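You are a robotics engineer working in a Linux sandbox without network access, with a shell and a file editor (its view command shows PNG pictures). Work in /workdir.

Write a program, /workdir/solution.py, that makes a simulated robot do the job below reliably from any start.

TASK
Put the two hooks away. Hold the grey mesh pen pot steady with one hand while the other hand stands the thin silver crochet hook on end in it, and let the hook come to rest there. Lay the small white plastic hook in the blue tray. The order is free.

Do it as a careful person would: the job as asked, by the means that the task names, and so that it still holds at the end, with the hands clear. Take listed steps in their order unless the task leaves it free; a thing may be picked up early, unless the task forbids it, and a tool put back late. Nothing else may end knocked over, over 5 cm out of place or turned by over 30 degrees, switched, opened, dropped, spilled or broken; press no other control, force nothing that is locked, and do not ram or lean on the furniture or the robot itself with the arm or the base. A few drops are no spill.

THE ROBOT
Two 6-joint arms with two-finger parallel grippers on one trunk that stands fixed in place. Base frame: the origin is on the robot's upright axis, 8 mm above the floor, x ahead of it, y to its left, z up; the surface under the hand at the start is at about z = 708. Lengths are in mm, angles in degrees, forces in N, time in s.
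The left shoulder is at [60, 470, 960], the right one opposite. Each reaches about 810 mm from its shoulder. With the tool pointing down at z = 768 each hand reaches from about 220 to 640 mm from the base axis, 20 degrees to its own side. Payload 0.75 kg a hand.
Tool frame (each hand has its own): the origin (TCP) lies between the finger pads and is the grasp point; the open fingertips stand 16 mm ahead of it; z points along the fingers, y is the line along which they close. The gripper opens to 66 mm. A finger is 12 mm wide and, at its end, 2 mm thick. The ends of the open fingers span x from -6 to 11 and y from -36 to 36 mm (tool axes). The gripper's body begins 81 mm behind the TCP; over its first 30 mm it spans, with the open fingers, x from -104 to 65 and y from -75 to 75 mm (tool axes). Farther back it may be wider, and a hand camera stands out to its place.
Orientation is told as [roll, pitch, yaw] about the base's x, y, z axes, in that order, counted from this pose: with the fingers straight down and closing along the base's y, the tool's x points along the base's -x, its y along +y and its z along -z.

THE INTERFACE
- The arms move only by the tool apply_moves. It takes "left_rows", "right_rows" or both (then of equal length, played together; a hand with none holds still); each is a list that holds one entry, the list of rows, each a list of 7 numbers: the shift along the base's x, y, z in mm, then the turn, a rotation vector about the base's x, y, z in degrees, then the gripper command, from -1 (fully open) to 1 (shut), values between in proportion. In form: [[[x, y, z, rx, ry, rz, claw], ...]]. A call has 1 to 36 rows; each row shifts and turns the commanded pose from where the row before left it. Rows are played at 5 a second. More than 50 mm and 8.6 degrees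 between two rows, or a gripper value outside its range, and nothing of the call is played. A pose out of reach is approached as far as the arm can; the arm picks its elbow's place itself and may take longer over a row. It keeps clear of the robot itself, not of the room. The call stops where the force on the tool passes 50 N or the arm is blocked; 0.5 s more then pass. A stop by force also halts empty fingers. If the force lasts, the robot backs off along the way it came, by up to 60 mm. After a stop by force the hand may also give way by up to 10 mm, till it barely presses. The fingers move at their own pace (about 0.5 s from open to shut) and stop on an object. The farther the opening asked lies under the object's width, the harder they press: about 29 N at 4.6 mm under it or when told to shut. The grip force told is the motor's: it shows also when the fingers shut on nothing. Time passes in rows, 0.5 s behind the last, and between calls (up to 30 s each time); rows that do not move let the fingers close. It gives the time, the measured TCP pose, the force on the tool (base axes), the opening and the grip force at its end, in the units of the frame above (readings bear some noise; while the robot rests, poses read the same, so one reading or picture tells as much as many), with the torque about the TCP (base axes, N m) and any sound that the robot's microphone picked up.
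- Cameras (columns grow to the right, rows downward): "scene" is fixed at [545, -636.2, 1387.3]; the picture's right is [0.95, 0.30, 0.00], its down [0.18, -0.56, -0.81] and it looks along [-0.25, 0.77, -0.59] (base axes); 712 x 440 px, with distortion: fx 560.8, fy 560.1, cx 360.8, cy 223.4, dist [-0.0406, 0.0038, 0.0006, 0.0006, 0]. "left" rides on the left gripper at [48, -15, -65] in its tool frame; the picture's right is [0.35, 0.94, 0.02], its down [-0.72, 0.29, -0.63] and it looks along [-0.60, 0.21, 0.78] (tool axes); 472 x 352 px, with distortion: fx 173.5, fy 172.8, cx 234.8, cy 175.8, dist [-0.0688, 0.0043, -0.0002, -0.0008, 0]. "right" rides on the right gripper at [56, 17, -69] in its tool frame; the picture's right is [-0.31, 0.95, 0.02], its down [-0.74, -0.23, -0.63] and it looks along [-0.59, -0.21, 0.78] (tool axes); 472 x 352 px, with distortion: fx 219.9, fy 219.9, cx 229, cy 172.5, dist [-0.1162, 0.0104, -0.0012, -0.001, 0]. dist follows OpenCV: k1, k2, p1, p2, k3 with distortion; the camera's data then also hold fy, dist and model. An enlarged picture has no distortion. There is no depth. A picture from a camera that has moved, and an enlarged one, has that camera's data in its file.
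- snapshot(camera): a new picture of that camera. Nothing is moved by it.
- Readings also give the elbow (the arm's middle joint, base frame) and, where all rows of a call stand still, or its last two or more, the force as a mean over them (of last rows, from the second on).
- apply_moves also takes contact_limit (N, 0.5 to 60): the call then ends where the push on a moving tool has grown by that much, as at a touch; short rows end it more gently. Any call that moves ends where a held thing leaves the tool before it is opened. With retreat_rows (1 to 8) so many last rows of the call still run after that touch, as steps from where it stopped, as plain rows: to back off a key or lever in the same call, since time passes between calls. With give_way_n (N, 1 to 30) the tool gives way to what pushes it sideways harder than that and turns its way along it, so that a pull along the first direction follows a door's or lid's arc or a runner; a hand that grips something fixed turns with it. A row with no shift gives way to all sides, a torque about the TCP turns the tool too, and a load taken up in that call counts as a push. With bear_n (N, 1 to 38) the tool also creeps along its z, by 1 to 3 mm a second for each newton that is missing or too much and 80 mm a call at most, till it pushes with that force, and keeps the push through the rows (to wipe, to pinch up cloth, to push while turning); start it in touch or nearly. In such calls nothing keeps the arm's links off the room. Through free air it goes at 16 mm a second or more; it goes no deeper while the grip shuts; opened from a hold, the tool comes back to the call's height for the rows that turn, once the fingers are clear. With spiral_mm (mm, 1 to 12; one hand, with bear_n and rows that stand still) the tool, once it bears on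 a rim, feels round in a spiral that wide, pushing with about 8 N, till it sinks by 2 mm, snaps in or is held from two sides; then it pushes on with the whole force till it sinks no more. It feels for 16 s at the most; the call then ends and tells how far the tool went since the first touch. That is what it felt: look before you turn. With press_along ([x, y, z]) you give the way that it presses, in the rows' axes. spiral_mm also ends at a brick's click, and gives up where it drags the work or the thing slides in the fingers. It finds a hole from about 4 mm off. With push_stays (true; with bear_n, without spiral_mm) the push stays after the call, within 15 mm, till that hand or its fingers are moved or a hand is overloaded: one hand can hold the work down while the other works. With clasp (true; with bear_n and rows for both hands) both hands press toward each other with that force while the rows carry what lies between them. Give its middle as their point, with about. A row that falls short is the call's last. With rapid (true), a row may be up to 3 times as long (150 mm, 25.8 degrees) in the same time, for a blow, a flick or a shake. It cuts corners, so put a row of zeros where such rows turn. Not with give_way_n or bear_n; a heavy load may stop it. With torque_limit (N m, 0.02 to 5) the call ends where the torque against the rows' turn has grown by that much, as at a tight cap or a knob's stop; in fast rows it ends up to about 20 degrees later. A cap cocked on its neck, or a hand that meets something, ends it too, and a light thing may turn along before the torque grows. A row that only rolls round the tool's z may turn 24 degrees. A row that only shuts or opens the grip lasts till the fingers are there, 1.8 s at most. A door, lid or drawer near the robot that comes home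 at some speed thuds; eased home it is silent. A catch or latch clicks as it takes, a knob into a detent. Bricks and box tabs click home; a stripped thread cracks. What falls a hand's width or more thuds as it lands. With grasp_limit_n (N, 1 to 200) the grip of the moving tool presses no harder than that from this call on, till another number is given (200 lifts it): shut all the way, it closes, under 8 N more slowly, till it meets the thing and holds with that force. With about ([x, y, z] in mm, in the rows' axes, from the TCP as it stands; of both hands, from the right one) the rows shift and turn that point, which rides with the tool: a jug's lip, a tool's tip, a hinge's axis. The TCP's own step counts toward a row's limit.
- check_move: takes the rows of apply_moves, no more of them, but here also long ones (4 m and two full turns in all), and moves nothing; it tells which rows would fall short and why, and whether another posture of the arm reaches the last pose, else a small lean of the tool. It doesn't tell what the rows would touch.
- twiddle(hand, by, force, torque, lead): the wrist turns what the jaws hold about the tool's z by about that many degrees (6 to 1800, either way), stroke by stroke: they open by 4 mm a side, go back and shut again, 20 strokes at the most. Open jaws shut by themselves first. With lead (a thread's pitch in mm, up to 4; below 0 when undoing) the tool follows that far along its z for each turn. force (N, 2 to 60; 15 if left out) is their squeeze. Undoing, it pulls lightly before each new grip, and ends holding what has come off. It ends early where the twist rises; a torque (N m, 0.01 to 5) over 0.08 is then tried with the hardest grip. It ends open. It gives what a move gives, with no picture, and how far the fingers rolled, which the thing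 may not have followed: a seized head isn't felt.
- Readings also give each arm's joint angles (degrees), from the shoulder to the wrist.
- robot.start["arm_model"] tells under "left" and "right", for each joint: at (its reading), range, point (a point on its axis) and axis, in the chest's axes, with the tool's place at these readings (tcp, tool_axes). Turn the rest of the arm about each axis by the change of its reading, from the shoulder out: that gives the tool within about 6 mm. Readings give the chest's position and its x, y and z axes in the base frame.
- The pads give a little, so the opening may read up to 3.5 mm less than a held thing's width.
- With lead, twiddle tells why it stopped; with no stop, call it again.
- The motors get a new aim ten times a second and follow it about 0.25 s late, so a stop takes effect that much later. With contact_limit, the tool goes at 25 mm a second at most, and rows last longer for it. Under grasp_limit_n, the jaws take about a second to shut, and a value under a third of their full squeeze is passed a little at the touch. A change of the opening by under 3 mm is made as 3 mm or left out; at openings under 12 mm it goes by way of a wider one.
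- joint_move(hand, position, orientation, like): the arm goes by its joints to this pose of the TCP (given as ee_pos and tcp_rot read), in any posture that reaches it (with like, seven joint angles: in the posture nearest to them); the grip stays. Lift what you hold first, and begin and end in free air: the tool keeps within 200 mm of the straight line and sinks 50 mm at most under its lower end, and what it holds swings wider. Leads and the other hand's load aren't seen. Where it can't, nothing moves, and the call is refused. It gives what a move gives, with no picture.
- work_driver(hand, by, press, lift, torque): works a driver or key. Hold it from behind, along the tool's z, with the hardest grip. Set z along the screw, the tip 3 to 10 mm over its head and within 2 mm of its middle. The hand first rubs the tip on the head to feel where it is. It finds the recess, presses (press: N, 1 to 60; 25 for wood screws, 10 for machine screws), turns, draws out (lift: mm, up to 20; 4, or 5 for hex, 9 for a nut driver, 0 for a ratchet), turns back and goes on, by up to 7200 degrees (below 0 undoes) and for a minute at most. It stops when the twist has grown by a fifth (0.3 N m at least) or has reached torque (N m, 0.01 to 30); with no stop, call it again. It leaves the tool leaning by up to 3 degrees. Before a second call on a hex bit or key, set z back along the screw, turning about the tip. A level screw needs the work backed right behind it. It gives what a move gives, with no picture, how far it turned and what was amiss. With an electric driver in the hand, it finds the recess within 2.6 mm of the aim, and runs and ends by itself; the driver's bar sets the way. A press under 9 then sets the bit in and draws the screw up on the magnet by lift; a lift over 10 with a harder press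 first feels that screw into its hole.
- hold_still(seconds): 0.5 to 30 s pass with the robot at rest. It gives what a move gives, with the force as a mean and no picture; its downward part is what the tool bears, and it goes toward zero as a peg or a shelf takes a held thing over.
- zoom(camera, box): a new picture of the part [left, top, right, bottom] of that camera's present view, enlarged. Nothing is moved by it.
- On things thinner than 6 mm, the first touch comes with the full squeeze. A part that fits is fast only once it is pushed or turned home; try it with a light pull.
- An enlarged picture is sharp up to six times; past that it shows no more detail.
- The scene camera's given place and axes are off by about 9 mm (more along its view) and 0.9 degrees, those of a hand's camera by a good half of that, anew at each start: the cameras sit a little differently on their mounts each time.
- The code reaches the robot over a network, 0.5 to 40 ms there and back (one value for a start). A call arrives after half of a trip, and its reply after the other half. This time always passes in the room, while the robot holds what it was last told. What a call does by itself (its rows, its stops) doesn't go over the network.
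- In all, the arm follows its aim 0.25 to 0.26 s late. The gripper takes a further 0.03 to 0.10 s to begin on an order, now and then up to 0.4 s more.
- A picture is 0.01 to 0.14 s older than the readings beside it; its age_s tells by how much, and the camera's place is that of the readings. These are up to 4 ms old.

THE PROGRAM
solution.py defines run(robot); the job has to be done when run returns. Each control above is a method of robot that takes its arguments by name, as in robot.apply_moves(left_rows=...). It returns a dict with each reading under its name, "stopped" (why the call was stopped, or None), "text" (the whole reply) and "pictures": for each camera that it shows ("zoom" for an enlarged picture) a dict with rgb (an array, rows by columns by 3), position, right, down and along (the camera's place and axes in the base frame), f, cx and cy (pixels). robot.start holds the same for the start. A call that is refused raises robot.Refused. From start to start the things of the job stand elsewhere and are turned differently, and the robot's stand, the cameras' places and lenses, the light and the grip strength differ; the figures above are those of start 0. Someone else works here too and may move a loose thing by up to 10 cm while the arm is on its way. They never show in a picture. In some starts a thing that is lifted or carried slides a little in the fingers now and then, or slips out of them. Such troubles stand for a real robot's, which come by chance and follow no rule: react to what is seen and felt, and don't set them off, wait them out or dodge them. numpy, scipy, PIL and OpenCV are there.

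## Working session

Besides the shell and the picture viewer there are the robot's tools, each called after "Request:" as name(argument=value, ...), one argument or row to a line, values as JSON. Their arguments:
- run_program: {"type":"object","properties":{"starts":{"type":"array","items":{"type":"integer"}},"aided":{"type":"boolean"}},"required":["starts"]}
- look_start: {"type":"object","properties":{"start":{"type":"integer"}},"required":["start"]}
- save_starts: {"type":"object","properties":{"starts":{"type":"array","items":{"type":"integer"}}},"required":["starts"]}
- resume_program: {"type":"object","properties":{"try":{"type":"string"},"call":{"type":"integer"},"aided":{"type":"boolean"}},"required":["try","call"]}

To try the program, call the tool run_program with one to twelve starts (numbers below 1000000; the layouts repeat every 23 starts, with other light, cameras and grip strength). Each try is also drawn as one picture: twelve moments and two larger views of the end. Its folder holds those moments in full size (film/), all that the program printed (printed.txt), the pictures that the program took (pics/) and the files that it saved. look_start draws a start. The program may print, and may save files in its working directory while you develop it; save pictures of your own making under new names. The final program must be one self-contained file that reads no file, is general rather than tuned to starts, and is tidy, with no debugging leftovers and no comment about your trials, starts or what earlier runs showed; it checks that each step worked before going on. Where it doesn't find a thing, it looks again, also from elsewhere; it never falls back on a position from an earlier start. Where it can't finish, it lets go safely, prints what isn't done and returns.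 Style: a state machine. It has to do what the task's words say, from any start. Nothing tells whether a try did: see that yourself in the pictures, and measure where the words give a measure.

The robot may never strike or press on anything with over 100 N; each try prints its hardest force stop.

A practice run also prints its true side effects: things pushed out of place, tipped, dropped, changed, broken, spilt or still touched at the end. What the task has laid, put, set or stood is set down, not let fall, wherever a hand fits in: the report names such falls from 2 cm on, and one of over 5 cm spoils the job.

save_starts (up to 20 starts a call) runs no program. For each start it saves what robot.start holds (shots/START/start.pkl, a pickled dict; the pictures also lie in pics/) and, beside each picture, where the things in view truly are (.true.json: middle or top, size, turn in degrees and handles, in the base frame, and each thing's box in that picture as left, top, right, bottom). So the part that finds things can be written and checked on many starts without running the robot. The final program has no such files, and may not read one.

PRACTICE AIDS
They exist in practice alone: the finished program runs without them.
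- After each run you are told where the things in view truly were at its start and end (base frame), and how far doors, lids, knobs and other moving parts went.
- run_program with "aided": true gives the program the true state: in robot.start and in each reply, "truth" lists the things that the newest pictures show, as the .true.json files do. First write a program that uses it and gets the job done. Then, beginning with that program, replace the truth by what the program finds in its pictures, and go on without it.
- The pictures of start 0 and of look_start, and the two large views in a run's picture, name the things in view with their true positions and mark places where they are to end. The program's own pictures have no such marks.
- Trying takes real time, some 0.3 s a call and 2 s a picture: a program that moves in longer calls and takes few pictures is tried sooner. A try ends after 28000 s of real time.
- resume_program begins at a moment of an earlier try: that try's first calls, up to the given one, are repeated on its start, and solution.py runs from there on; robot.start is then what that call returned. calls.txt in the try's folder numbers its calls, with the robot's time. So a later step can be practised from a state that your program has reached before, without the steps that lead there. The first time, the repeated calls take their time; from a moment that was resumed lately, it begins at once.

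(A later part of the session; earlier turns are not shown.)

```bash
cd /workdir/dev && cat src/0*.py src/10_base.py src/20_view.py src/25_edges.py 2>/dev/null
```

```text
"""Put the two hooks away.

The left hand lays the white hook in the blue tray. Then the right hand holds the pen pot
by its rim while the left hand stands the crochet hook in it.

Lengths are in mm and angles in radians; places are given in the base frame.
"""
import itertools

import cv2
import numpy as np
from scipy import ndimage
from scipy.optimize import least_squares, minimize
from scipy.spatial.transform import Rotation

DEG = np.pi / 180
UP = np.array([0.0, 0.0, 1.0])


class Setback(Exception):
    """A step did not work."""


# --------------------------------------------------------------------------------------
# Geometry and kinematics
# --------------------------------------------------------------------------------------

SHOULDER = {"left": np.array([60.0, 470.0, 960.0]), "right": np.array([60.0, -470.0, 960.0])}
UPPER_ARM, FOREARM, HAND, ELBOW_SET = 305.9, 300.0, 199.7, 11.25 * DEG
JOINT_LOW = np.array([-110, -75, 30, -150, 14, -165]) * DEG
JOINT_HIGH = np.array([110, 64, 168, 150, 120, 165]) * DEG
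FULL_GAP = 66.0
TIP = np.array([4.4, 0.0, 16.0])  # midway between the fingers' ends, tool frame
TIP_HALF_WIDTH = 4.2

# Balls (x, y, z, radius; tool frame) that cover one finger and the gripper's body.
FINGER_BALLS = np.array([(4, 0, 11, 5), (1, 1, -1, 9), (-6, 4, -19, 15), (-13, 11, -42, 24),
                         (-20, 14, -68, 32)], float)
BODY_BALLS = np.array([(-15, 54, -92, 30), (-15, -54, -92, 30), (-15, 20, -95, 34),
                       (-15, -20, -95, 34), (-82, 0, -106, 36), (-45, 0, -115, 30),
                       (0, 0, -135, 38), (-15, 0, -170, 42), (0, 0, -200, 38)], float)
NO_LOAD = np.zeros((0, 4))


def unit(v):
    return v / np.maximum(np.linalg.norm(v, axis=-1, keepdims=True), 1e-9)


def bearing(v):
    """The angle of a vector about the upright."""
    return np.arctan2(v[..., 1], v[..., 0])


def level(angle):
    """The level unit vector with this bearing."""
    return np.stack([np.cos(angle), np.sin(angle), np.zeros_like(angle)], -1)


def turn(axis, angle):
    """Rotation matrices about "x", "y" or "z"."""
    k = "xyz".index(axis)
    i, j = (k + 1) % 3, (k + 2) % 3
    m = np.zeros(np.shape(angle) + (3, 3))
    m[..., k, k] = 1
    m[..., i, i] = m[..., j, j] = np.cos(angle)
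    m[..., j, i] = np.sin(angle)
    m[..., i, j] = -np.sin(angle)
    return m


def rotation(vector):
    return Rotation.from_rotvec(vector).as_matrix()


def tool_axes(heading, tilt, roll=0.0):
    """Tool axes whose fingers lean by tilt from straight down toward heading."""
    return turn("z", heading) @ turn("y", np.pi - np.asarray(tilt)) @ turn("z", roll)


def choices(*values):
    """Every combination of the given values, as one flat array for each of them."""
    return [a.ravel() for a in np.meshgrid(*values, indexing="ij")]


def cube(centre, half):
    return centre + np.column_stack(choices((-1, 1), (-1, 1), (-1, 1))) * half


def forward(side, q):
    """Elbow, wrist, TCP and tool axes at these joint angles."""
    waist = turn("z", q[..., 0])
    elbow = SHOULDER[side] + (waist @ turn("y", q[..., 1] + ELBOW_SET))[..., 2] * UPPER_ARM
    fore = waist @ turn("y", q[..., 1] + q[..., 2])
    wrist = elbow + fore[..., 2] * FOREARM
    axes = fore @ turn("z", q[..., 3]) @ turn("y", q[..., 4]) @ turn("z", q[..., 5])
    return elbow, wrist, wrist + axes[..., 2] * HAND, axes


def inverse(side, tcp, axes):
    """Joint angles for a tool pose; see slack for whether the arm can take them."""
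    wrist = tcp - axes[..., 2] * HAND - SHOULDER[side]
    cosine = ((wrist ** 2).sum(-1) - UPPER_ARM ** 2 - FOREARM ** 2) / (2 * UPPER_ARM * FOREARM)
    bend = np.arccos(np.clip(cosine, -1, 1))
    rise = (np.arctan2(np.hypot(wrist[..., 0], wrist[..., 1]), wrist[..., 2])
            - np.arctan2(FOREARM * np.sin(bend), UPPER_ARM + FOREARM * np.cos(bend)))
    rest = np.swapaxes(turn("z", bearing(wrist)) @ turn("y", rise + bend), -1, -2) @ axes
    return np.stack([bearing(wrist), rise - ELBOW_SET, bend + ELBOW_SET,
                     np.arctan2(rest[..., 1, 2], rest[..., 0, 2]),
                     np.arccos(np.clip(rest[..., 2, 2], -1, 1)),
                     np.arctan2(rest[..., 2, 1], -rest[..., 2, 0])], -1)


def slack(q):
    """How far the joints are from the ends of their range and the wrist from the waist's axis."""
    out = UPPER_ARM * np.sin(q[..., 1] + ELBOW_SET) + FOREARM * np.sin(q[..., 1] + q[..., 2])
    return np.minimum(np.minimum(q - JOINT_LOW, JOINT_HIGH - q).min(-1), (out - 110) / FOREARM)


def steps_between(tcp, axes):
    """Shifts and turns (degrees) from each of these poses to the next."""
    turns = Rotation.from_matrix(axes[1:] @ np.swapaxes(axes[:-1], -1, -2))
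    return np.hstack([np.diff(tcp, axis=0), turns.as_rotvec(degrees=True)])


def ball_gap(a, b):
    """The least distance between two sets of balls."""
    apart = np.linalg.norm(a[..., :, None, :3] - b[..., None, :, :3], axis=-1)
    return (apart - a[..., :, None, 3] - b[..., None, :, 3]).min((-1, -2))


# --------------------------------------------------------------------------------------
# Pictures
# --------------------------------------------------------------------------------------

def sample(image, uv, outside=0):
    """The image's values at these pixel places."""
    flat = np.asarray(uv, np.float32).reshape(-1, 2)
    grid = np.resize(flat, (len(flat) // 1024 + 1, 1024, 2))
    values = cv2.remap(image, np.clip(grid, -9, 30000), None, cv2.INTER_LINEAR, borderValue=outside)
    return values.reshape(-1, *image.shape[2:])[:len(flat)].reshape(uv.shape[:-1] + image.shape[2:])


def blur(image, sigma):
    return cv2.GaussianBlur(image, (0, 0), sigma)


class View:
    """A picture without distortion, with the place of its camera."""

    def __init__(self, camera, picture):
        self.camera = camera
        self.rgb = np.asarray(picture["rgb"], np.float32)
        self.size = np.array(self.rgb.shape[1::-1])
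        self.f = float(picture["f"])
        self.centre = np.array([picture["cx"], picture["cy"]], float)
        if picture.get("dist") is not None:
            ideal = np.array([[self.f, 0, self.centre[0]], [0, self.f, self.centre[1]], [0, 0, 1]])
            self.rgb = cv2.undistort(self.rgb, *lens_of(picture), None, ideal)
        self.position = np.array(picture["position"], float)
        self.axes = np.column_stack([picture["right"], picture["down"], picture["along"]])
        self.as_told = self.position, self.axes

    def project(self, points, shifts=None):
        """Pixel places of these points; with shifts, one set of them for each shift."""
        local = (points - self.position) @ self.axes
        if shifts is not None:
            local = local.astype(np.float32) + (shifts @ self.axes).astype(np.float32)[:, None]
        scale = self.f / np.maximum(local[..., 2], 1.0)
        return np.stack([local[..., k] * scale + float(self.centre[k]) for k in (0, 1)], -1)

    def rays(self, uv):
        return ((uv - self.centre) / self.f) @ self.axes[:, :2].T + self.axes[:, 2]

    def at_height(self, uv, z):
        rays = self.rays(uv)
        return self.position + rays * (z - self.position[2]) / np.minimum(rays[..., 2:], -1e-3)

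    def pixels_per_mm(self, point):
        return self.f / max((point - self.position) @ self.axes[:, 2], 1.0)

    def shows(self, uv, border=2):
        return ((uv >= border) & (uv <= self.size - 1 - border)).all(-1)

    def colours(self):
        """Hue (degrees), saturation and value, with the white table as the reference."""
        pixels = self.rgb.reshape(-1, 3)[::7]
        low, high = pixels.min(1), pixels.max(1)
        pale = (low > 0.65 * high) & (high < 250) & (low > 0.5 * np.percentile(low, 95))
        white = np.median(pixels[pale], 0) if pale.sum() > 50 else np.full(3, 200.0)
        return cv2.cvtColor((blur(self.rgb, 0.8) / white).astype(np.float32), cv2.COLOR_RGB2HSV)


def lens_of(picture):
    matrix = np.array([[picture["f"], 0, picture["cx"]],
                       [0, picture.get("fy", picture["f"]), picture["cy"]], [0, 0, 1]], float)
    return matrix, np.array(picture.get("dist", np.zeros(5)), float)


def tinted(colours, low, high):
    """Where the hue lies between low and high."""
    hue, saturation, value = np.moveaxis(colours, -1, 0)
    return (hue > low) & (hue < high) & (saturation > 0.24) & (value > 0.2)


def slopes(image):
    return np.stack([cv2.Sobel(image, -1, 1, 0), cv2.Sobel(image, -1, 0, 1)], -1) / 8


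def doubled(v):
    """Unit vectors at twice the angle, so that opposite directions count as one."""
    x, y = np.moveaxis(unit(v), -1, 0)
    return np.stack([x * x - y * y, 2 * x * y], -1)


def points_on(lines, spacing):
    """Evenly spread points on these lines (pairs of ends), and the lines' directions there."""
    points, directions = [], []
    for a, b in lines:
        count = max(round(np.linalg.norm(b - a) / spacing), 1)
        points.append(a + np.outer((np.arange(count) + 0.5) / count, b - a))
        directions.append(np.tile(unit(b - a), (count, 1)))
    return np.vstack(points), np.vstack(directions)


def climb(score, start, steps):
    """The values near start at which the score is highest."""
    simplex = np.vstack([np.zeros(len(start)), np.eye(len(start))])
    fit = minimize(lambda v: -score(start + v * steps), simplex[0], method="Nelder-Mead",
                   options={"initial_simplex": simplex, "xatol": 0.05, "fatol": 1e-3})
    return start + fit.x * steps


class Edges:
    """The sharp edges of a view with their directions, and where it shows bare table."""

    def __init__(self, view):
        self.view = view
        light = np.log(view.rgb.mean(-1) + 12)
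        slope = slopes(blur(light, 1.0))
        sharp = np.maximum(((slope - slopes(blur(light, 3.0))) * unit(slope)).sum(-1), 0)
        self.colours = view.colours()
        self.pale = np.float32((self.colours[..., 1] < 0.2) & (self.colours[..., 2] > 0.4))
        usual = cv2.medianBlur(np.uint8(np.minimum(sharp * 2e4, 255)), 61) / 2e4
        grain = np.clip(2.5 * usual, 0.003, 0.011).astype(np.float32)
        x, y = np.moveaxis(slope * 4000, -1, 0).astype(np.int16, order="C")
        thin = cv2.Canny(x, y, 1, 1, L2gradient=True) > 0
        weight = thin * sharp ** 3 / (sharp ** 3 + grain ** 3)
        self.lines = (-doubled(slope) * weight[..., None]).astype(np.float32)
        strong = cv2.dilate(np.float32(thin & (sharp > np.maximum(1.7 * grain, 0.011))), None)
        self.marked = blur(np.maximum(strong, 1 - self.pale), 1.5)
        self.blurred = {}

    def match(self, points, directions, tolerance, shifts=np.zeros((1, 3))):
        """For each shift of these points: how well each lies, within the tolerance (mm), on an
        edge of its direction."""
        view, middle = self.view, shifts.mean(0)
        pixels = tolerance * view.pixels_per_mm(points.mean(0) + middle)
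        sigma = 2 ** (round(2 * np.log2(np.clip(pixels, 1, 16))) / 2)
        if sigma not in self.blurred:
            self.blurred[sigma] = blur(self.lines, sigma) * np.float32(2.5 * sigma)
        way = doubled(view.project(points + middle + directions) - view.project(points + middle))
        found = sample(self.blurred[sigma], view.project(points, shifts))
        return np.tanh(1.5 * np.einsum("snk,nk->sn", found, way.astype(np.float32)))

    def clutter(self, points, shifts=np.zeros((1, 3))):
        """For each shift of these points: the share of them that do not show bare table."""
        return sample(self.marked, self.view.project(points, shifts), outside=1).mean(1)
```

```bash
cd /workdir/dev && cat src/30_tray.py
```

```text
# --------------------------------------------------------------------------------------
# The tray, and the calibration of arms and cameras on it
# --------------------------------------------------------------------------------------

TRAY_HUES = (186, 216)


class Tray:
    """Place of the middle of its underside, yaw, length and its slight lean about x and y."""
    WIDTH, HEIGHT, CORNER, FLOOR = 0.769, 0.208, 0.061, 0.023  # shares of its length
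    USUAL_LENGTH = 127.0

    def __init__(self, values):
        self.values = np.array(values, float)
        self.place, self.yaw, self.length = self.values[:3], values[3], values[4]
        self.axes = rotation([values[5], values[6], 0]) @ turn("z", self.yaw)
        self.half = np.array([0.5, self.WIDTH / 2]) * self.length
        self.floor = self.place + UP * self.FLOOR * self.length
        self.top = self.place[2] + self.HEIGHT * self.length

    def hull_points(self):
        angles = np.concatenate([np.linspace(0.001, 0.999, 6) + k for k in range(4)]) * np.pi / 2
        out = level(angles)
        corners = np.sign(out) * [0.5 - self.CORNER, self.WIDTH / 2 - self.CORNER, 0]
        rings = [corners + out * (self.CORNER - inset) + UP * z
                 for inset, z in ((0.012, 0), (0, 0.015), (0, self.HEIGHT - 0.008),
                                  (0.006, self.HEIGHT))]
        return self.place + self.length * np.concatenate(rings) @ self.axes.T

    def misfit(self, view, outline):
        """How far each outline point lies outside of the tray's picture, and which way."""
        uv = view.project(self.hull_points())
        hull = uv[cv2.convexHull(uv.astype(np.float32), returnPoints=False)[:, 0]]
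        normals = unit(np.roll(hull, -1, 0) - hull)[:, ::-1] * [1, -1]
        beyond = outline @ normals.T - (hull * normals).sum(1)
        return beyond.max(1), normals[beyond.argmax(1)]


def blue_patches(view):
    """The convex outlines of the tray-coloured patches, the largest first."""
    mask = tinted(view.colours(), *TRAY_HUES).astype(np.uint8)
    mask = cv2.morphologyEx(mask, cv2.MORPH_OPEN, np.ones((3, 3), np.uint8))
    contours = cv2.findContours(mask, cv2.RETR_EXTERNAL, cv2.CHAIN_APPROX_SIMPLE)[0]
    contours = sorted((c for c in contours if cv2.contourArea(c) > 150),
                      key=cv2.contourArea, reverse=True)
    return [cv2.convexHull(c)[:, 0].astype(np.float32) for c in contours]


def trace_outline(view, patch, count=90):
    """Exact points on a blue patch's edge, but for where something dark hides it."""
    loop = np.vstack([patch, patch[:1]])
    way = np.concatenate([[0], np.cumsum(np.linalg.norm(np.diff(loop, axis=0), axis=1))])
    at = np.linspace(0, way[-1], count, endpoint=False)
    points = np.column_stack([np.interp(at, way, loop[:, k]) for k in (0, 1)])
    normals = unit(np.roll(points, -1, 0) - np.roll(points, 1, 0))[:, ::-1] * [1, -1]
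    steps = np.arange(-5, 5.1, 0.25)
    across = sample(blur(view.rgb, 0.7), points[:, None] + normals[:, None] * steps[:, None])
    blue = across[..., 2] - across[..., 0]
    inner, outer = blue[:, 6:10].mean(1), blue[:, -6:].mean(1)
    share = np.clip((blue - outer[:, None]) / np.maximum(inner - outer, 1)[:, None], 0, 1)
    edge = steps[8] + 0.25 * ((share[:, 8:] > 0.5).sum(1) - 0.5)
    clear = ((inner - outer > 15) & (across[:, -1, 0] > across[:, 8, 0] + 15)
             & view.shows(points, 6))
    return (points + normals * edge[:, None])[clear]


def tray_from_patch(view, patch, z):
    """The tray on a table at height z that best fills the patch, and its misfit in mm."""
    rim = view.at_height(patch, z + Tray.HEIGHT * Tray.USUAL_LENGTH / 2)
    (x, y), (a, b), angle = cv2.minAreaRect(rim[:, :2].astype(np.float32))
    outline = trace_outline(view, patch)
    if len(outline) < 35:
        return None, np.inf

    def tray(v):
        return Tray([v[0], v[1], z, v[2], v[3], 0, 0])

    fits = [least_squares(lambda v: tray(v).misfit(view, outline)[0],
                          [x, y, (angle + quarter) * DEG, max(a, b) * 0.92],
                          x_scale=[1, 1, 0.02, 1], loss="soft_l1", max_nfev=20)
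            for quarter in (0, 90)]
    best = min(fits, key=lambda fit: fit.cost)
    return tray(best.x), np.abs(best.fun).mean() / view.pixels_per_mm(tray(best.x).place)


def spot_tray(view, expected, within):
    """The tray and its outline in this view, if it shows near where it is expected."""
    for patch in blue_patches(view)[:4]:
        if np.linalg.norm(view.at_height(patch.mean(0), expected.top)[:2]
                          - expected.place[:2]) < within + 40:
            tray, misfit = tray_from_patch(view, patch, expected.place[2])
            if misfit < 3 and abs(tray.length / expected.length - 1) < 0.25:
                return tray, trace_outline(view, patch)
    return None, None


def search_tray(view):
    """The tray and its outline when nothing but its shape and usual size are known."""
    found = []
    for patch in blue_patches(view)[:6]:
        tray, misfit = tray_from_patch(view, patch, view.position[2] - 400)
        if tray is not None:
            scale = Tray.USUAL_LENGTH / tray.length
            place = view.position + (tray.place - view.position) * scale
            if 150 < place[0] < 850 and abs(place[1]) < 800 and 550 < place[2] < 980:
                found.append((misfit * scale, Tray([*place, tray.yaw, Tray.USUAL_LENGTH, 0, 0]),
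                              trace_outline(view, patch)))
    found = [entry for entry in found if entry[0] < 2]
    return min(found, key=lambda entry: entry[0])[1:] if found else (None, None)


def lens_place(view):
    """The true place of a hand camera in the tool frame, told by the open fingertips in its
    view (placed in the tool frame as well); None if they don't stand out."""
    corners = np.array([(12.9, 42.8, -2), (8.6, 36.3, 16), (8.6, 33, 16), (0.2, 33, 16),
                        (-7.8, 35, -4)])
    outline = points_on([corners[[k, k + 1]] * [1, side, 1]
                         for side in (1, -1) for k in (0, 2, 2, 3)], 1.5)
    view.rgb = np.clip(view.rgb, 50, 130)
    edges = Edges(view)
    shifts = np.column_stack(choices(*[np.arange(-18, 19, 2.0)] * 3))
    shift = shifts[edges.match(*outline, 1.5, shifts).mean(1).argmax()]
    for tolerance in (1.0, 0.6):
        shift = climb(lambda v: edges.match(*outline, tolerance, v[None]).mean(), shift, np.ones(3))
    return view.position - shift if edges.match(*outline, 0.5, shift[None]).mean() > 0.77 else None


class Calibration:
    """The errors of the joint readings and of the cameras' places, fitted together with the
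    tray to its outlines in pictures from many sides. The tray gives the table's height."""
    MOUNT = {"scene": slice(0, 6), "left": slice(6, 12), "right": slice(12, 18)}
    JOINTS = {"left": slice(18, 24), "right": slice(24, 30)}
    SHIFT = {"left": slice(30, 33), "right": slice(33, 36)}
    SPREAD = np.array([8, 8, 10] + [0.7 * DEG] * 3 + ([5] * 3 + [0.4 * DEG] * 3) * 2
                      + [angle * DEG for angle in (0.8, 0.5, 0.6, 2.5, 2, 2.5)] * 2 + [3] * 6)

    def __init__(self, start):
        self.errors = np.zeros(36)
        self.sightings = []
        self.tray = None
        self.mounts, self.lenses, self.first_q = {}, {}, {}
        self.shifts = {side: np.zeros(3) for side in SHOULDER}  # of each arm as a whole
        for side in SHOULDER:
            tcp, axes = read_pose(start, side)
            self.first_q[side] = inverse(side, tcp, axes)
            view = View(side, start["pictures"][side])
            self.mounts[side] = axes.T @ (view.position - tcp), axes.T @ view.axes
            self.add_fingers(view)

    def add_fingers(self, view):
        view.position, view.axes = self.mounts[view.camera]
        lens = lens_place(view)
        if lens is not None:
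            self.lenses[view.camera] = lens

    def joint_errors(self, side):
        return self.errors[self.JOINTS[side]]

    def mount(self, side):
        """The hand camera's place and axes in the tool frame."""
        return self.shifted(side, *self.mounts[side])

    def shifted(self, camera, position, axes):
        error = self.errors[self.MOUNT[camera]]
        return position + axes @ error[:3], axes @ rotation(error[3:])

    def place(self, view):
        """Give the view its camera's true place."""
        position, axes = view.as_told
        if view.camera in SHOULDER:
            offset, lean = self.mounts[view.camera]
            tool = axes @ lean.T
            q = inverse(view.camera, position - tool @ offset, tool)
            tcp, tool = forward(view.camera, q + self.joint_errors(view.camera))[2:]
            position, axes = tcp + self.shifts[view.camera] + tool @ offset, tool @ lean
        view.position, view.axes = self.shifted(view.camera, position, axes)
        return view

    def residuals(self, values):
        self.errors, self.tray = values[:36], Tray(values[36:])
        for side, q in self.first_q.items():
            told, true = forward(side, np.stack([q, q + self.joint_errors(side)]))[2]
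            self.shifts[side] = told - true + self.errors[self.SHIFT[side]]
        parts = [self.errors / self.SPREAD, [(self.tray.length - Tray.USUAL_LENGTH) / 10],
                 values[-2:] / (0.7 * DEG)]
        parts += [(self.mount(side)[0] - lens) / 0.8 for side, lens in self.lenses.items()]
        for view, outline in self.sightings:
            off, normals = self.tray.misfit(self.place(view), outline)
            play = 0.1 * DEG * view.f  # each picture may be shifted by this much as a whole
            shift = np.linalg.solve(normals.T @ normals + np.eye(2) / play ** 2, normals.T @ off)
            parts += [(off - normals @ shift) / 1.5, shift / play]
        return np.concatenate(parts)

    def add(self, view, outline):
        self.sightings.append((view, outline))
        fit = least_squares(self.residuals, np.concatenate([self.errors, self.tray.values]),
                            x_scale=np.concatenate([self.SPREAD, [9, 9, 9, DEG, 3, DEG, DEG]]),
                            loss="soft_l1", max_nfev=25, ftol=1e-4)
        self.residuals(fit.x)


def read_pose(reading, side):
    """TCP and tool axes as the motors tell them."""
    lean = Rotation.from_euler("xyz", reading[side + "_tcp_rot"], degrees=True).as_matrix()
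    return np.array(reading[side + "_ee_pos"], float), lean @ np.diag([-1.0, 1.0, -1.0])
```

```bash
cd /workdir/dev && cat src/40_things.py src/50_room.py
```

```text
# --------------------------------------------------------------------------------------
# The pot and the hooks, found by the edges of their known shapes
# --------------------------------------------------------------------------------------

class Thing:
    """A thing of known shape, which is given about its own middle in shares of its size."""
    STANCES = [np.eye(3)]  # the ways it can lie, the usual one first
    YAWS = [0.0]
    CLUTTER_COST = 0.0

    def __init__(self, centre, axes, size):
        self.centre, self.axes, self.size = centre, axes, size
        self.score = 0.0

    @classmethod
    def resting(cls, place, axes, size):
        return cls(place - UP * size * (cls.CORNERS @ axes[2]).min(), axes, size)

    def placed(self, local):
        return self.centre + self.size * np.asarray(local) @ self.axes.T

    def within(self, origin, axes):
        """The same thing, told in the frame with this origin and these axes."""
        return type(self)((self.centre - origin) @ axes, axes.T @ self.axes, self.size)

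    def balls(self):
        return np.column_stack([self.placed(self.BALLS[:, :3]), self.BALLS[:, 3] * self.size])

    @property
    def corners(self):
        return self.placed(self.CORNERS)

    @property
    def bottom(self):
        return self.corners[:, 2].min()

    def local_outline(self, view):
        return self.outline_from((view.position - self.centre) @ self.axes / self.size)

    def match(self, edges, tolerance, outline=None, shifts=np.zeros((1, 3))):
        points, directions = outline or self.local_outline(edges.view)
        return edges.match(self.placed(points), directions @ self.axes.T, tolerance, shifts)

    def halo(self, view, spacing, margin=9.0):
        """Points that the view shows just outside of the thing."""
        across = np.linalg.svd((view.position - self.centre)[None])[2][1:]
        out = level(np.linspace(0, 2 * np.pi, 13))[:, :2] @ across
        ring = self.corners[(out @ self.corners.T).argmax(1)] + margin * out
        return points_on(zip(ring, ring[1:]), spacing)[0]

    def rate(self, edges):
        """How well the picture shows this shape: pale, with edges of all its directions, and
        standing by itself."""
        outline = self.local_outline(edges.view)
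        matches = np.maximum(self.match(edges, 0.7, outline)[0], 0)
        kinds = np.abs(outline[1]).argmax(1)
        weakest = min(matches[kinds == k].mean() for k in np.unique(kinds))
        pale = sample(edges.pale, edges.view.project(self.placed(outline[0]))).mean()
        clutter = edges.clutter(self.halo(edges.view, 3.0))[0]
        return (0.65 * matches.mean() + 0.35 * weakest
                - self.CLUTTER_COST * (np.sqrt(clutter) + 1 - pale))

    def moved(self, change):
        """The thing shifted (3 values), turned (3) and grown (1)."""
        return type(self)(self.centre + change[:3], rotation(change[3:6]) @ self.axes,
                          self.size * (1 + change[6]))

    def fitted(self, pictures, table=None, grow=True):
        """The thing moved onto its edges in these pictures. With the table's height it stays
        on the table; without, it may also rise and lean."""
        ways = np.diag([2, 2, 2, 3 * DEG, 3 * DEG, 3 * DEG, 0.03])
        free = table is None
        ways[6, 2] = 0 if free else 0.03 * (self.centre[2] - self.bottom)
        ways = ways[[True, True, free, free, free, len(self.YAWS) > 1, grow]]
        thing = self.moved(np.eye(7)[2] * (0 if free else table - self.bottom))
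        near = np.column_stack(choices(np.arange(-6.0, 7), np.arange(-6.0, 7), [0.0]))
        thing.centre += near[sum(thing.match(edges, 1.0, shifts=near).mean(1)
                                 for edges in pictures).argmax()]
        for tolerance in (1.4, 0.8):
            outlines = [thing.local_outline(edges.view) for edges in pictures]

            def score(values):
                moved = thing.moved(values @ ways)
                return sum(moved.match(edges, tolerance, outline).mean()
                           for edges, outline in zip(pictures, outlines))
            thing = thing.moved(climb(score, np.zeros(len(ways)), tolerance / 2) @ ways)
        thing.score = min(thing.rate(edges) for edges in pictures)
        return thing

    @classmethod
    def search(cls, edges, places, sizes, stances=1, grow=True):
        """The likeliest finds at these places on the table, the best first."""
        view = edges.view
        places = places[view.shows(view.project(places))]
        tiles = np.unique(places[:, :2] // 100, axis=0, return_inverse=True)[1]
        finds = []
        for tile in np.unique(tiles):
            here = places[tiles == tile]
            shifts = here - here.mean(0)
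            for stance, yaw, size in itertools.product(cls.STANCES[:stances], cls.YAWS, sizes):
                thing = cls.resting(here.mean(0), turn("z", yaw) @ stance, size)
                scores = (thing.match(edges, 2.0, shifts=shifts).mean(1)
                          - 2 * cls.CLUTTER_COST * edges.clutter(thing.halo(view, 12.0), shifts))
                thing.centre, thing.score = thing.centre + shifts[scores.argmax()], scores.max()
                finds.append(thing)
        likely = []
        for thing in sorted(finds, key=lambda find: -find.score):
            if sum(np.linalg.norm(thing.centre - other.centre) < 25 for other in likely) < 4 + stances:
                likely.append(thing)
            if len(likely) > 16 + 2 * stances:
                break
        return sorted((thing.fitted([edges], places[0, 2], grow) for thing in likely),
                      key=lambda find: -find.score)


class Pot(Thing):
    """Its size is its height. The hooks come in the same size."""
    NAME = "pen pot"
    RADIUS, WALL, BASE = 0.41, 0.393, 0.405  # outer radii of rim, mesh and base
    RIM = np.array([0.017, 0.017, 0.034])  # half the width and height of the rim's ring
    FLOOR = 0.04
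    AROUND = level(np.arange(0, 360, 10) * DEG)
    CORNERS = np.vstack([AROUND * RADIUS - UP / 2, AROUND * RADIUS + UP / 2])
    BALLS = np.column_stack([CORNERS[::4] * 0.85, np.full(18, 0.08)])

    def outline_from(self, eye):
        tangent = np.cross(UP, self.AROUND)
        rim = self.AROUND * (self.RADIUS - self.RIM[0]) + UP * 0.48
        aside = unit(np.cross(tangent, eye - rim)) * self.RIM
        front = self.AROUND @ eye > self.RADIUS
        half = np.arccos(min(self.RADIUS / np.hypot(*eye[:2]), 1))
        flanks = level(bearing(eye) + np.array([-half, half])) * self.WALL
        wall = points_on(zip(flanks - 0.4 * UP, flanks + 0.4 * UP), 0.1)
        return (np.vstack([rim + aside, rim - aside, self.AROUND[front] * self.BASE - UP / 2, wall[0]]),
                np.vstack([tangent, tangent, tangent[front], wall[1]]))

    @property
    def mouth(self):
        return self.placed(UP / 2)


class CrochetHook(Thing):
    """A rod along x with a flat thumb rest; the head is at the end of greater x."""
    NAME = "crochet hook"
    HALF, RADIUS = 0.635, 0.024
    REST_FROM, REST_TO, REST_HALF_WIDTH = -0.228, 0.04, 0.044
    CORNERS = cube(0, np.array([HALF, RADIUS, RADIUS]))
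    BALLS = np.array([(x, 0, 0, 0.03) for x in np.linspace(-0.61, 0.61, 9)])
    YAWS = np.arange(0, 360, 5) * DEG
    CLUTTER_COST = 0.5

    def outline_from(self, eye):
        along, wide = np.eye(3)[0], np.eye(3)[1] * self.REST_HALF_WIDTH
        aside = unit(np.cross(along, eye)) * self.RADIUS
        rest = np.outer([self.REST_FROM, self.REST_TO], along)
        top = rest + UP * self.RADIUS * np.sign(eye[2])
        lines = [(end - wide, end + wide) for end in top] * 2
        for side in (-1, 1):
            lines += [top + side * wide, (side * aside - along * self.HALF, side * aside + rest[0]),
                      (side * aside + along * self.HALF, side * aside + rest[1])]
            lines += [(side * along * self.HALF - aside, side * along * self.HALF + aside)] * 3
        return points_on(lines, 0.06)


class WhiteHook(Thing):
    """A bracket: a base plate along x with a tall plate at one end and a short one at the other."""
    NAME = "white hook"
    HALF = np.array([0.228, 0.079, 0.15])
    PLATE, SHORT = 0.038, 0.18
    YAWS = np.arange(0, 360, 12) * DEG
    CLUTTER_COST = 0.25
    STANCES = [np.eye(3), *turn("x", np.array([90, -90]) * DEG),
               *turn("y", np.array([90, -90, 164]) * DEG)]
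    CORNERS = cube(0, HALF) - np.outer([0, 0, 0, 0, 0, 1, 0, 1], UP) * (2 * HALF[2] - SHORT)
    BALLS = np.array([(x, 0, z, 0.09) for x in (-0.16, 0, 0.16) for z in (-0.07, 0.07)])

    def outline_from(self, eye):
        (x, y, z), t = self.HALF, self.PLATE
        profile = np.array([(-x, y, -z), (x, y, -z), (x, y, self.SHORT - z), (x - t, y, self.SHORT - z),
                            (x - t, y, t - z), (t - x, y, t - z), (t - x, y, z), (-x, y, z)])
        back = profile * [1, -1, 1]
        points, directions = points_on([*zip(profile, np.roll(profile, 1, 0)), *zip(profile, back),
                                        *zip(back, np.roll(back, 1, 0))], 0.06)
        toward = unit(eye - points) + 1e-9
        seen = np.ones(len(points), bool)
        for low, high in ((0, 4), (0, 6), (1, 3)):
            reach = (np.stack([back[low], profile[high]])[:, None] - points) / toward
            seen &= reach.max(0).min(1) - np.maximum(reach.min(0).max(1), 0) < 1e-3
        return points[seen], directions[seen]

    def pinches(self):
        """Where it can be pinched from above as it lies: place, heading and width."""
        (x, y, z), t = self.HALF, self.PLATE
        tall, base, short = self.placed([(t / 2 - x, 0, 0), (0, 0, t / 2 - z),
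                                         (x - t / 2, 0, self.SHORT / 2 - z)])
        rise = self.axes[2]
        if abs(rise[1]) > 0.7:
            ways = [(base, 2, t), (tall, 0, t)]
        else:
            ways = [(max(tall, base, short, key=lambda plate: plate[2]), 1, 2 * y)]
            ways += [(tall, 0, t)] if rise[2] > 0.7 else []
        return [(plate, bearing(self.axes[:, k]) + np.pi / 2, width * self.size)
                for plate, k, width in ways]


# --------------------------------------------------------------------------------------
# What the arms have to keep clear of
# --------------------------------------------------------------------------------------

TALLEST = 245  # nothing near the work stands higher above the table


def box_plan(centre, yaw, half):
    """The signed distance to a rectangle on the floor plan."""
    axes = turn("z", yaw)[:2, :2]

    def distance(xy):
        over = np.abs((xy - centre[:2]) @ axes) - half
        return np.linalg.norm(np.maximum(over, 0), axis=-1) + np.minimum(over.max(-1), 0)
    return distance


def disc_plan(centre, radius):
    return lambda xy: np.linalg.norm(xy - centre[:2], axis=-1) - radius


def wall_of(plan, thickness):
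    return lambda xy: np.abs(plan(xy) + thickness / 2) - thickness / 2


def grid_plan(origin, cell, taken):
    distance = (ndimage.distance_transform_edt(~taken) - 0.5) * cell

    def lookup(xy):
        return ndimage.map_coordinates(distance, np.moveaxis((xy - origin) / cell, -1, 0),
                                       order=1, mode="nearest")
    return lookup


def carve(views, columns):
    """For columns of points above the table: how many of them, from below, are seen in front
    of plain background in no view, and whether green shows there."""
    free, green = np.zeros((2,) + columns.shape[:-1])
    for view in views:
        colours, uv = view.colours(), view.project(columns)
        uv[(columns - view.position) @ view.axes[:, 2] < 30] = -9
        even = np.linalg.norm(slopes(np.log(colours[..., 2] + 0.05)), axis=-1) < 0.03
        plain = even & (colours[..., 1] < 0.2) & (colours[..., 2] > 0.55)
        plain = cv2.morphologyEx(np.uint8(plain | tinted(colours, *TRAY_HUES)), cv2.MORPH_OPEN,
                                 cv2.getStructuringElement(cv2.MORPH_ELLIPSE, (9, 9)))
        free += sample(np.float32(plain), uv)
        green += sample(np.float32(tinted(colours, 100, 185)), uv)
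    solid = np.cumprod(free < 0.7, -1) > 0
    return solid.sum(-1), (solid & (green > 1.8)).any(-1)


class Room:
    """Upright solids, each given by its floor plan and the height of its top."""

    def __init__(self):
        self.solids = {"deck": (box_plan(np.array([-30.0, 0.0]), 0, [205, 600]), 835.0),
                       "mast": (disc_plan(np.array([-190.0, 0.0]), 50), 2000.0)}

    def lay_table(self, tray):
        self.solids["table"] = (lambda xy: 150 - xy[..., 0], tray.place[2])
        self.solids["tray"] = (wall_of(box_plan(tray.place, tray.yaw, tray.half), 4), tray.top)

    def fence_off(self, top):
        """Keep the arms above everything on the table till it has been mapped."""
        self.solids["unmapped"] = (lambda xy: 230 - xy[..., 0], top)

    def put(self, thing):
        (x, y), sides, angle = cv2.minAreaRect(thing.corners[:, :2].astype(np.float32))
        plan = (wall_of(disc_plan(thing.centre, Pot.RADIUS * thing.size), 4) if isinstance(thing, Pot)
                else box_plan(np.array([x, y]), angle * DEG, np.array(sides) / 2))
        self.solids[thing.NAME] = (plan, thing.corners[:, 2].max())

    def map_clutter(self, views, table, work):
        """Map what else stands on the table. It all stands behind the places of the work. The
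        green things, a bottle and a press, are tall, with thin parts that stick out."""
        columns = np.stack(np.meshgrid(np.arange(150, 950, 10.0), np.arange(-600, 900, 10.0),
                                       table + np.arange(20, 170, 10.0), indexing="ij"), -1)
        counts, green = carve(views, columns)
        x, y = columns[..., 0, 0], columns[..., 0, 1]
        work = np.array(sorted(work, key=lambda place: place[1]))
        behind = x - np.interp(y, work[:, 1], work[:, 0])
        apart = np.linalg.norm(columns[..., :1, :2] - work[:, :2], axis=-1).min(-1)
        heights = np.where((behind > 20) & (apart > 75), 10 + 10 * counts, 0)
        green = ndimage.binary_opening(green & (behind > -40) & (apart > 50), np.ones((2, 2)))
        tall = ndimage.binary_dilation(green, iterations=4, mask=counts > 1)
        layers = {50: heights > 30, 80: heights > 50, 130: heights > 90,
                  TALLEST: ndimage.binary_dilation(tall, np.ones((3, 3)))}
        self.solids.pop("unmapped", None)
        for top, taken in layers.items():
            if taken.any():
                self.solids[f"clutter {top}"] = (grid_plan(columns[0, 0, 0, :2], 10, taken), table + top)

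    def clearance(self, balls, skip=()):
        """The least distance from a set of balls to the solids."""
        least = np.full(balls.shape[:-1], 200.0)
        for name, (plan, top) in self.solids.items():
            if name not in skip:
                beside, above = plan(balls[..., :2]), balls[..., 2] - top
                outside = np.hypot(np.maximum(beside, 0), np.maximum(above, 0))
                least = np.minimum(least, outside + np.minimum(np.maximum(beside, above), 0))
        return (least - balls[..., 3]).min(-1)
```

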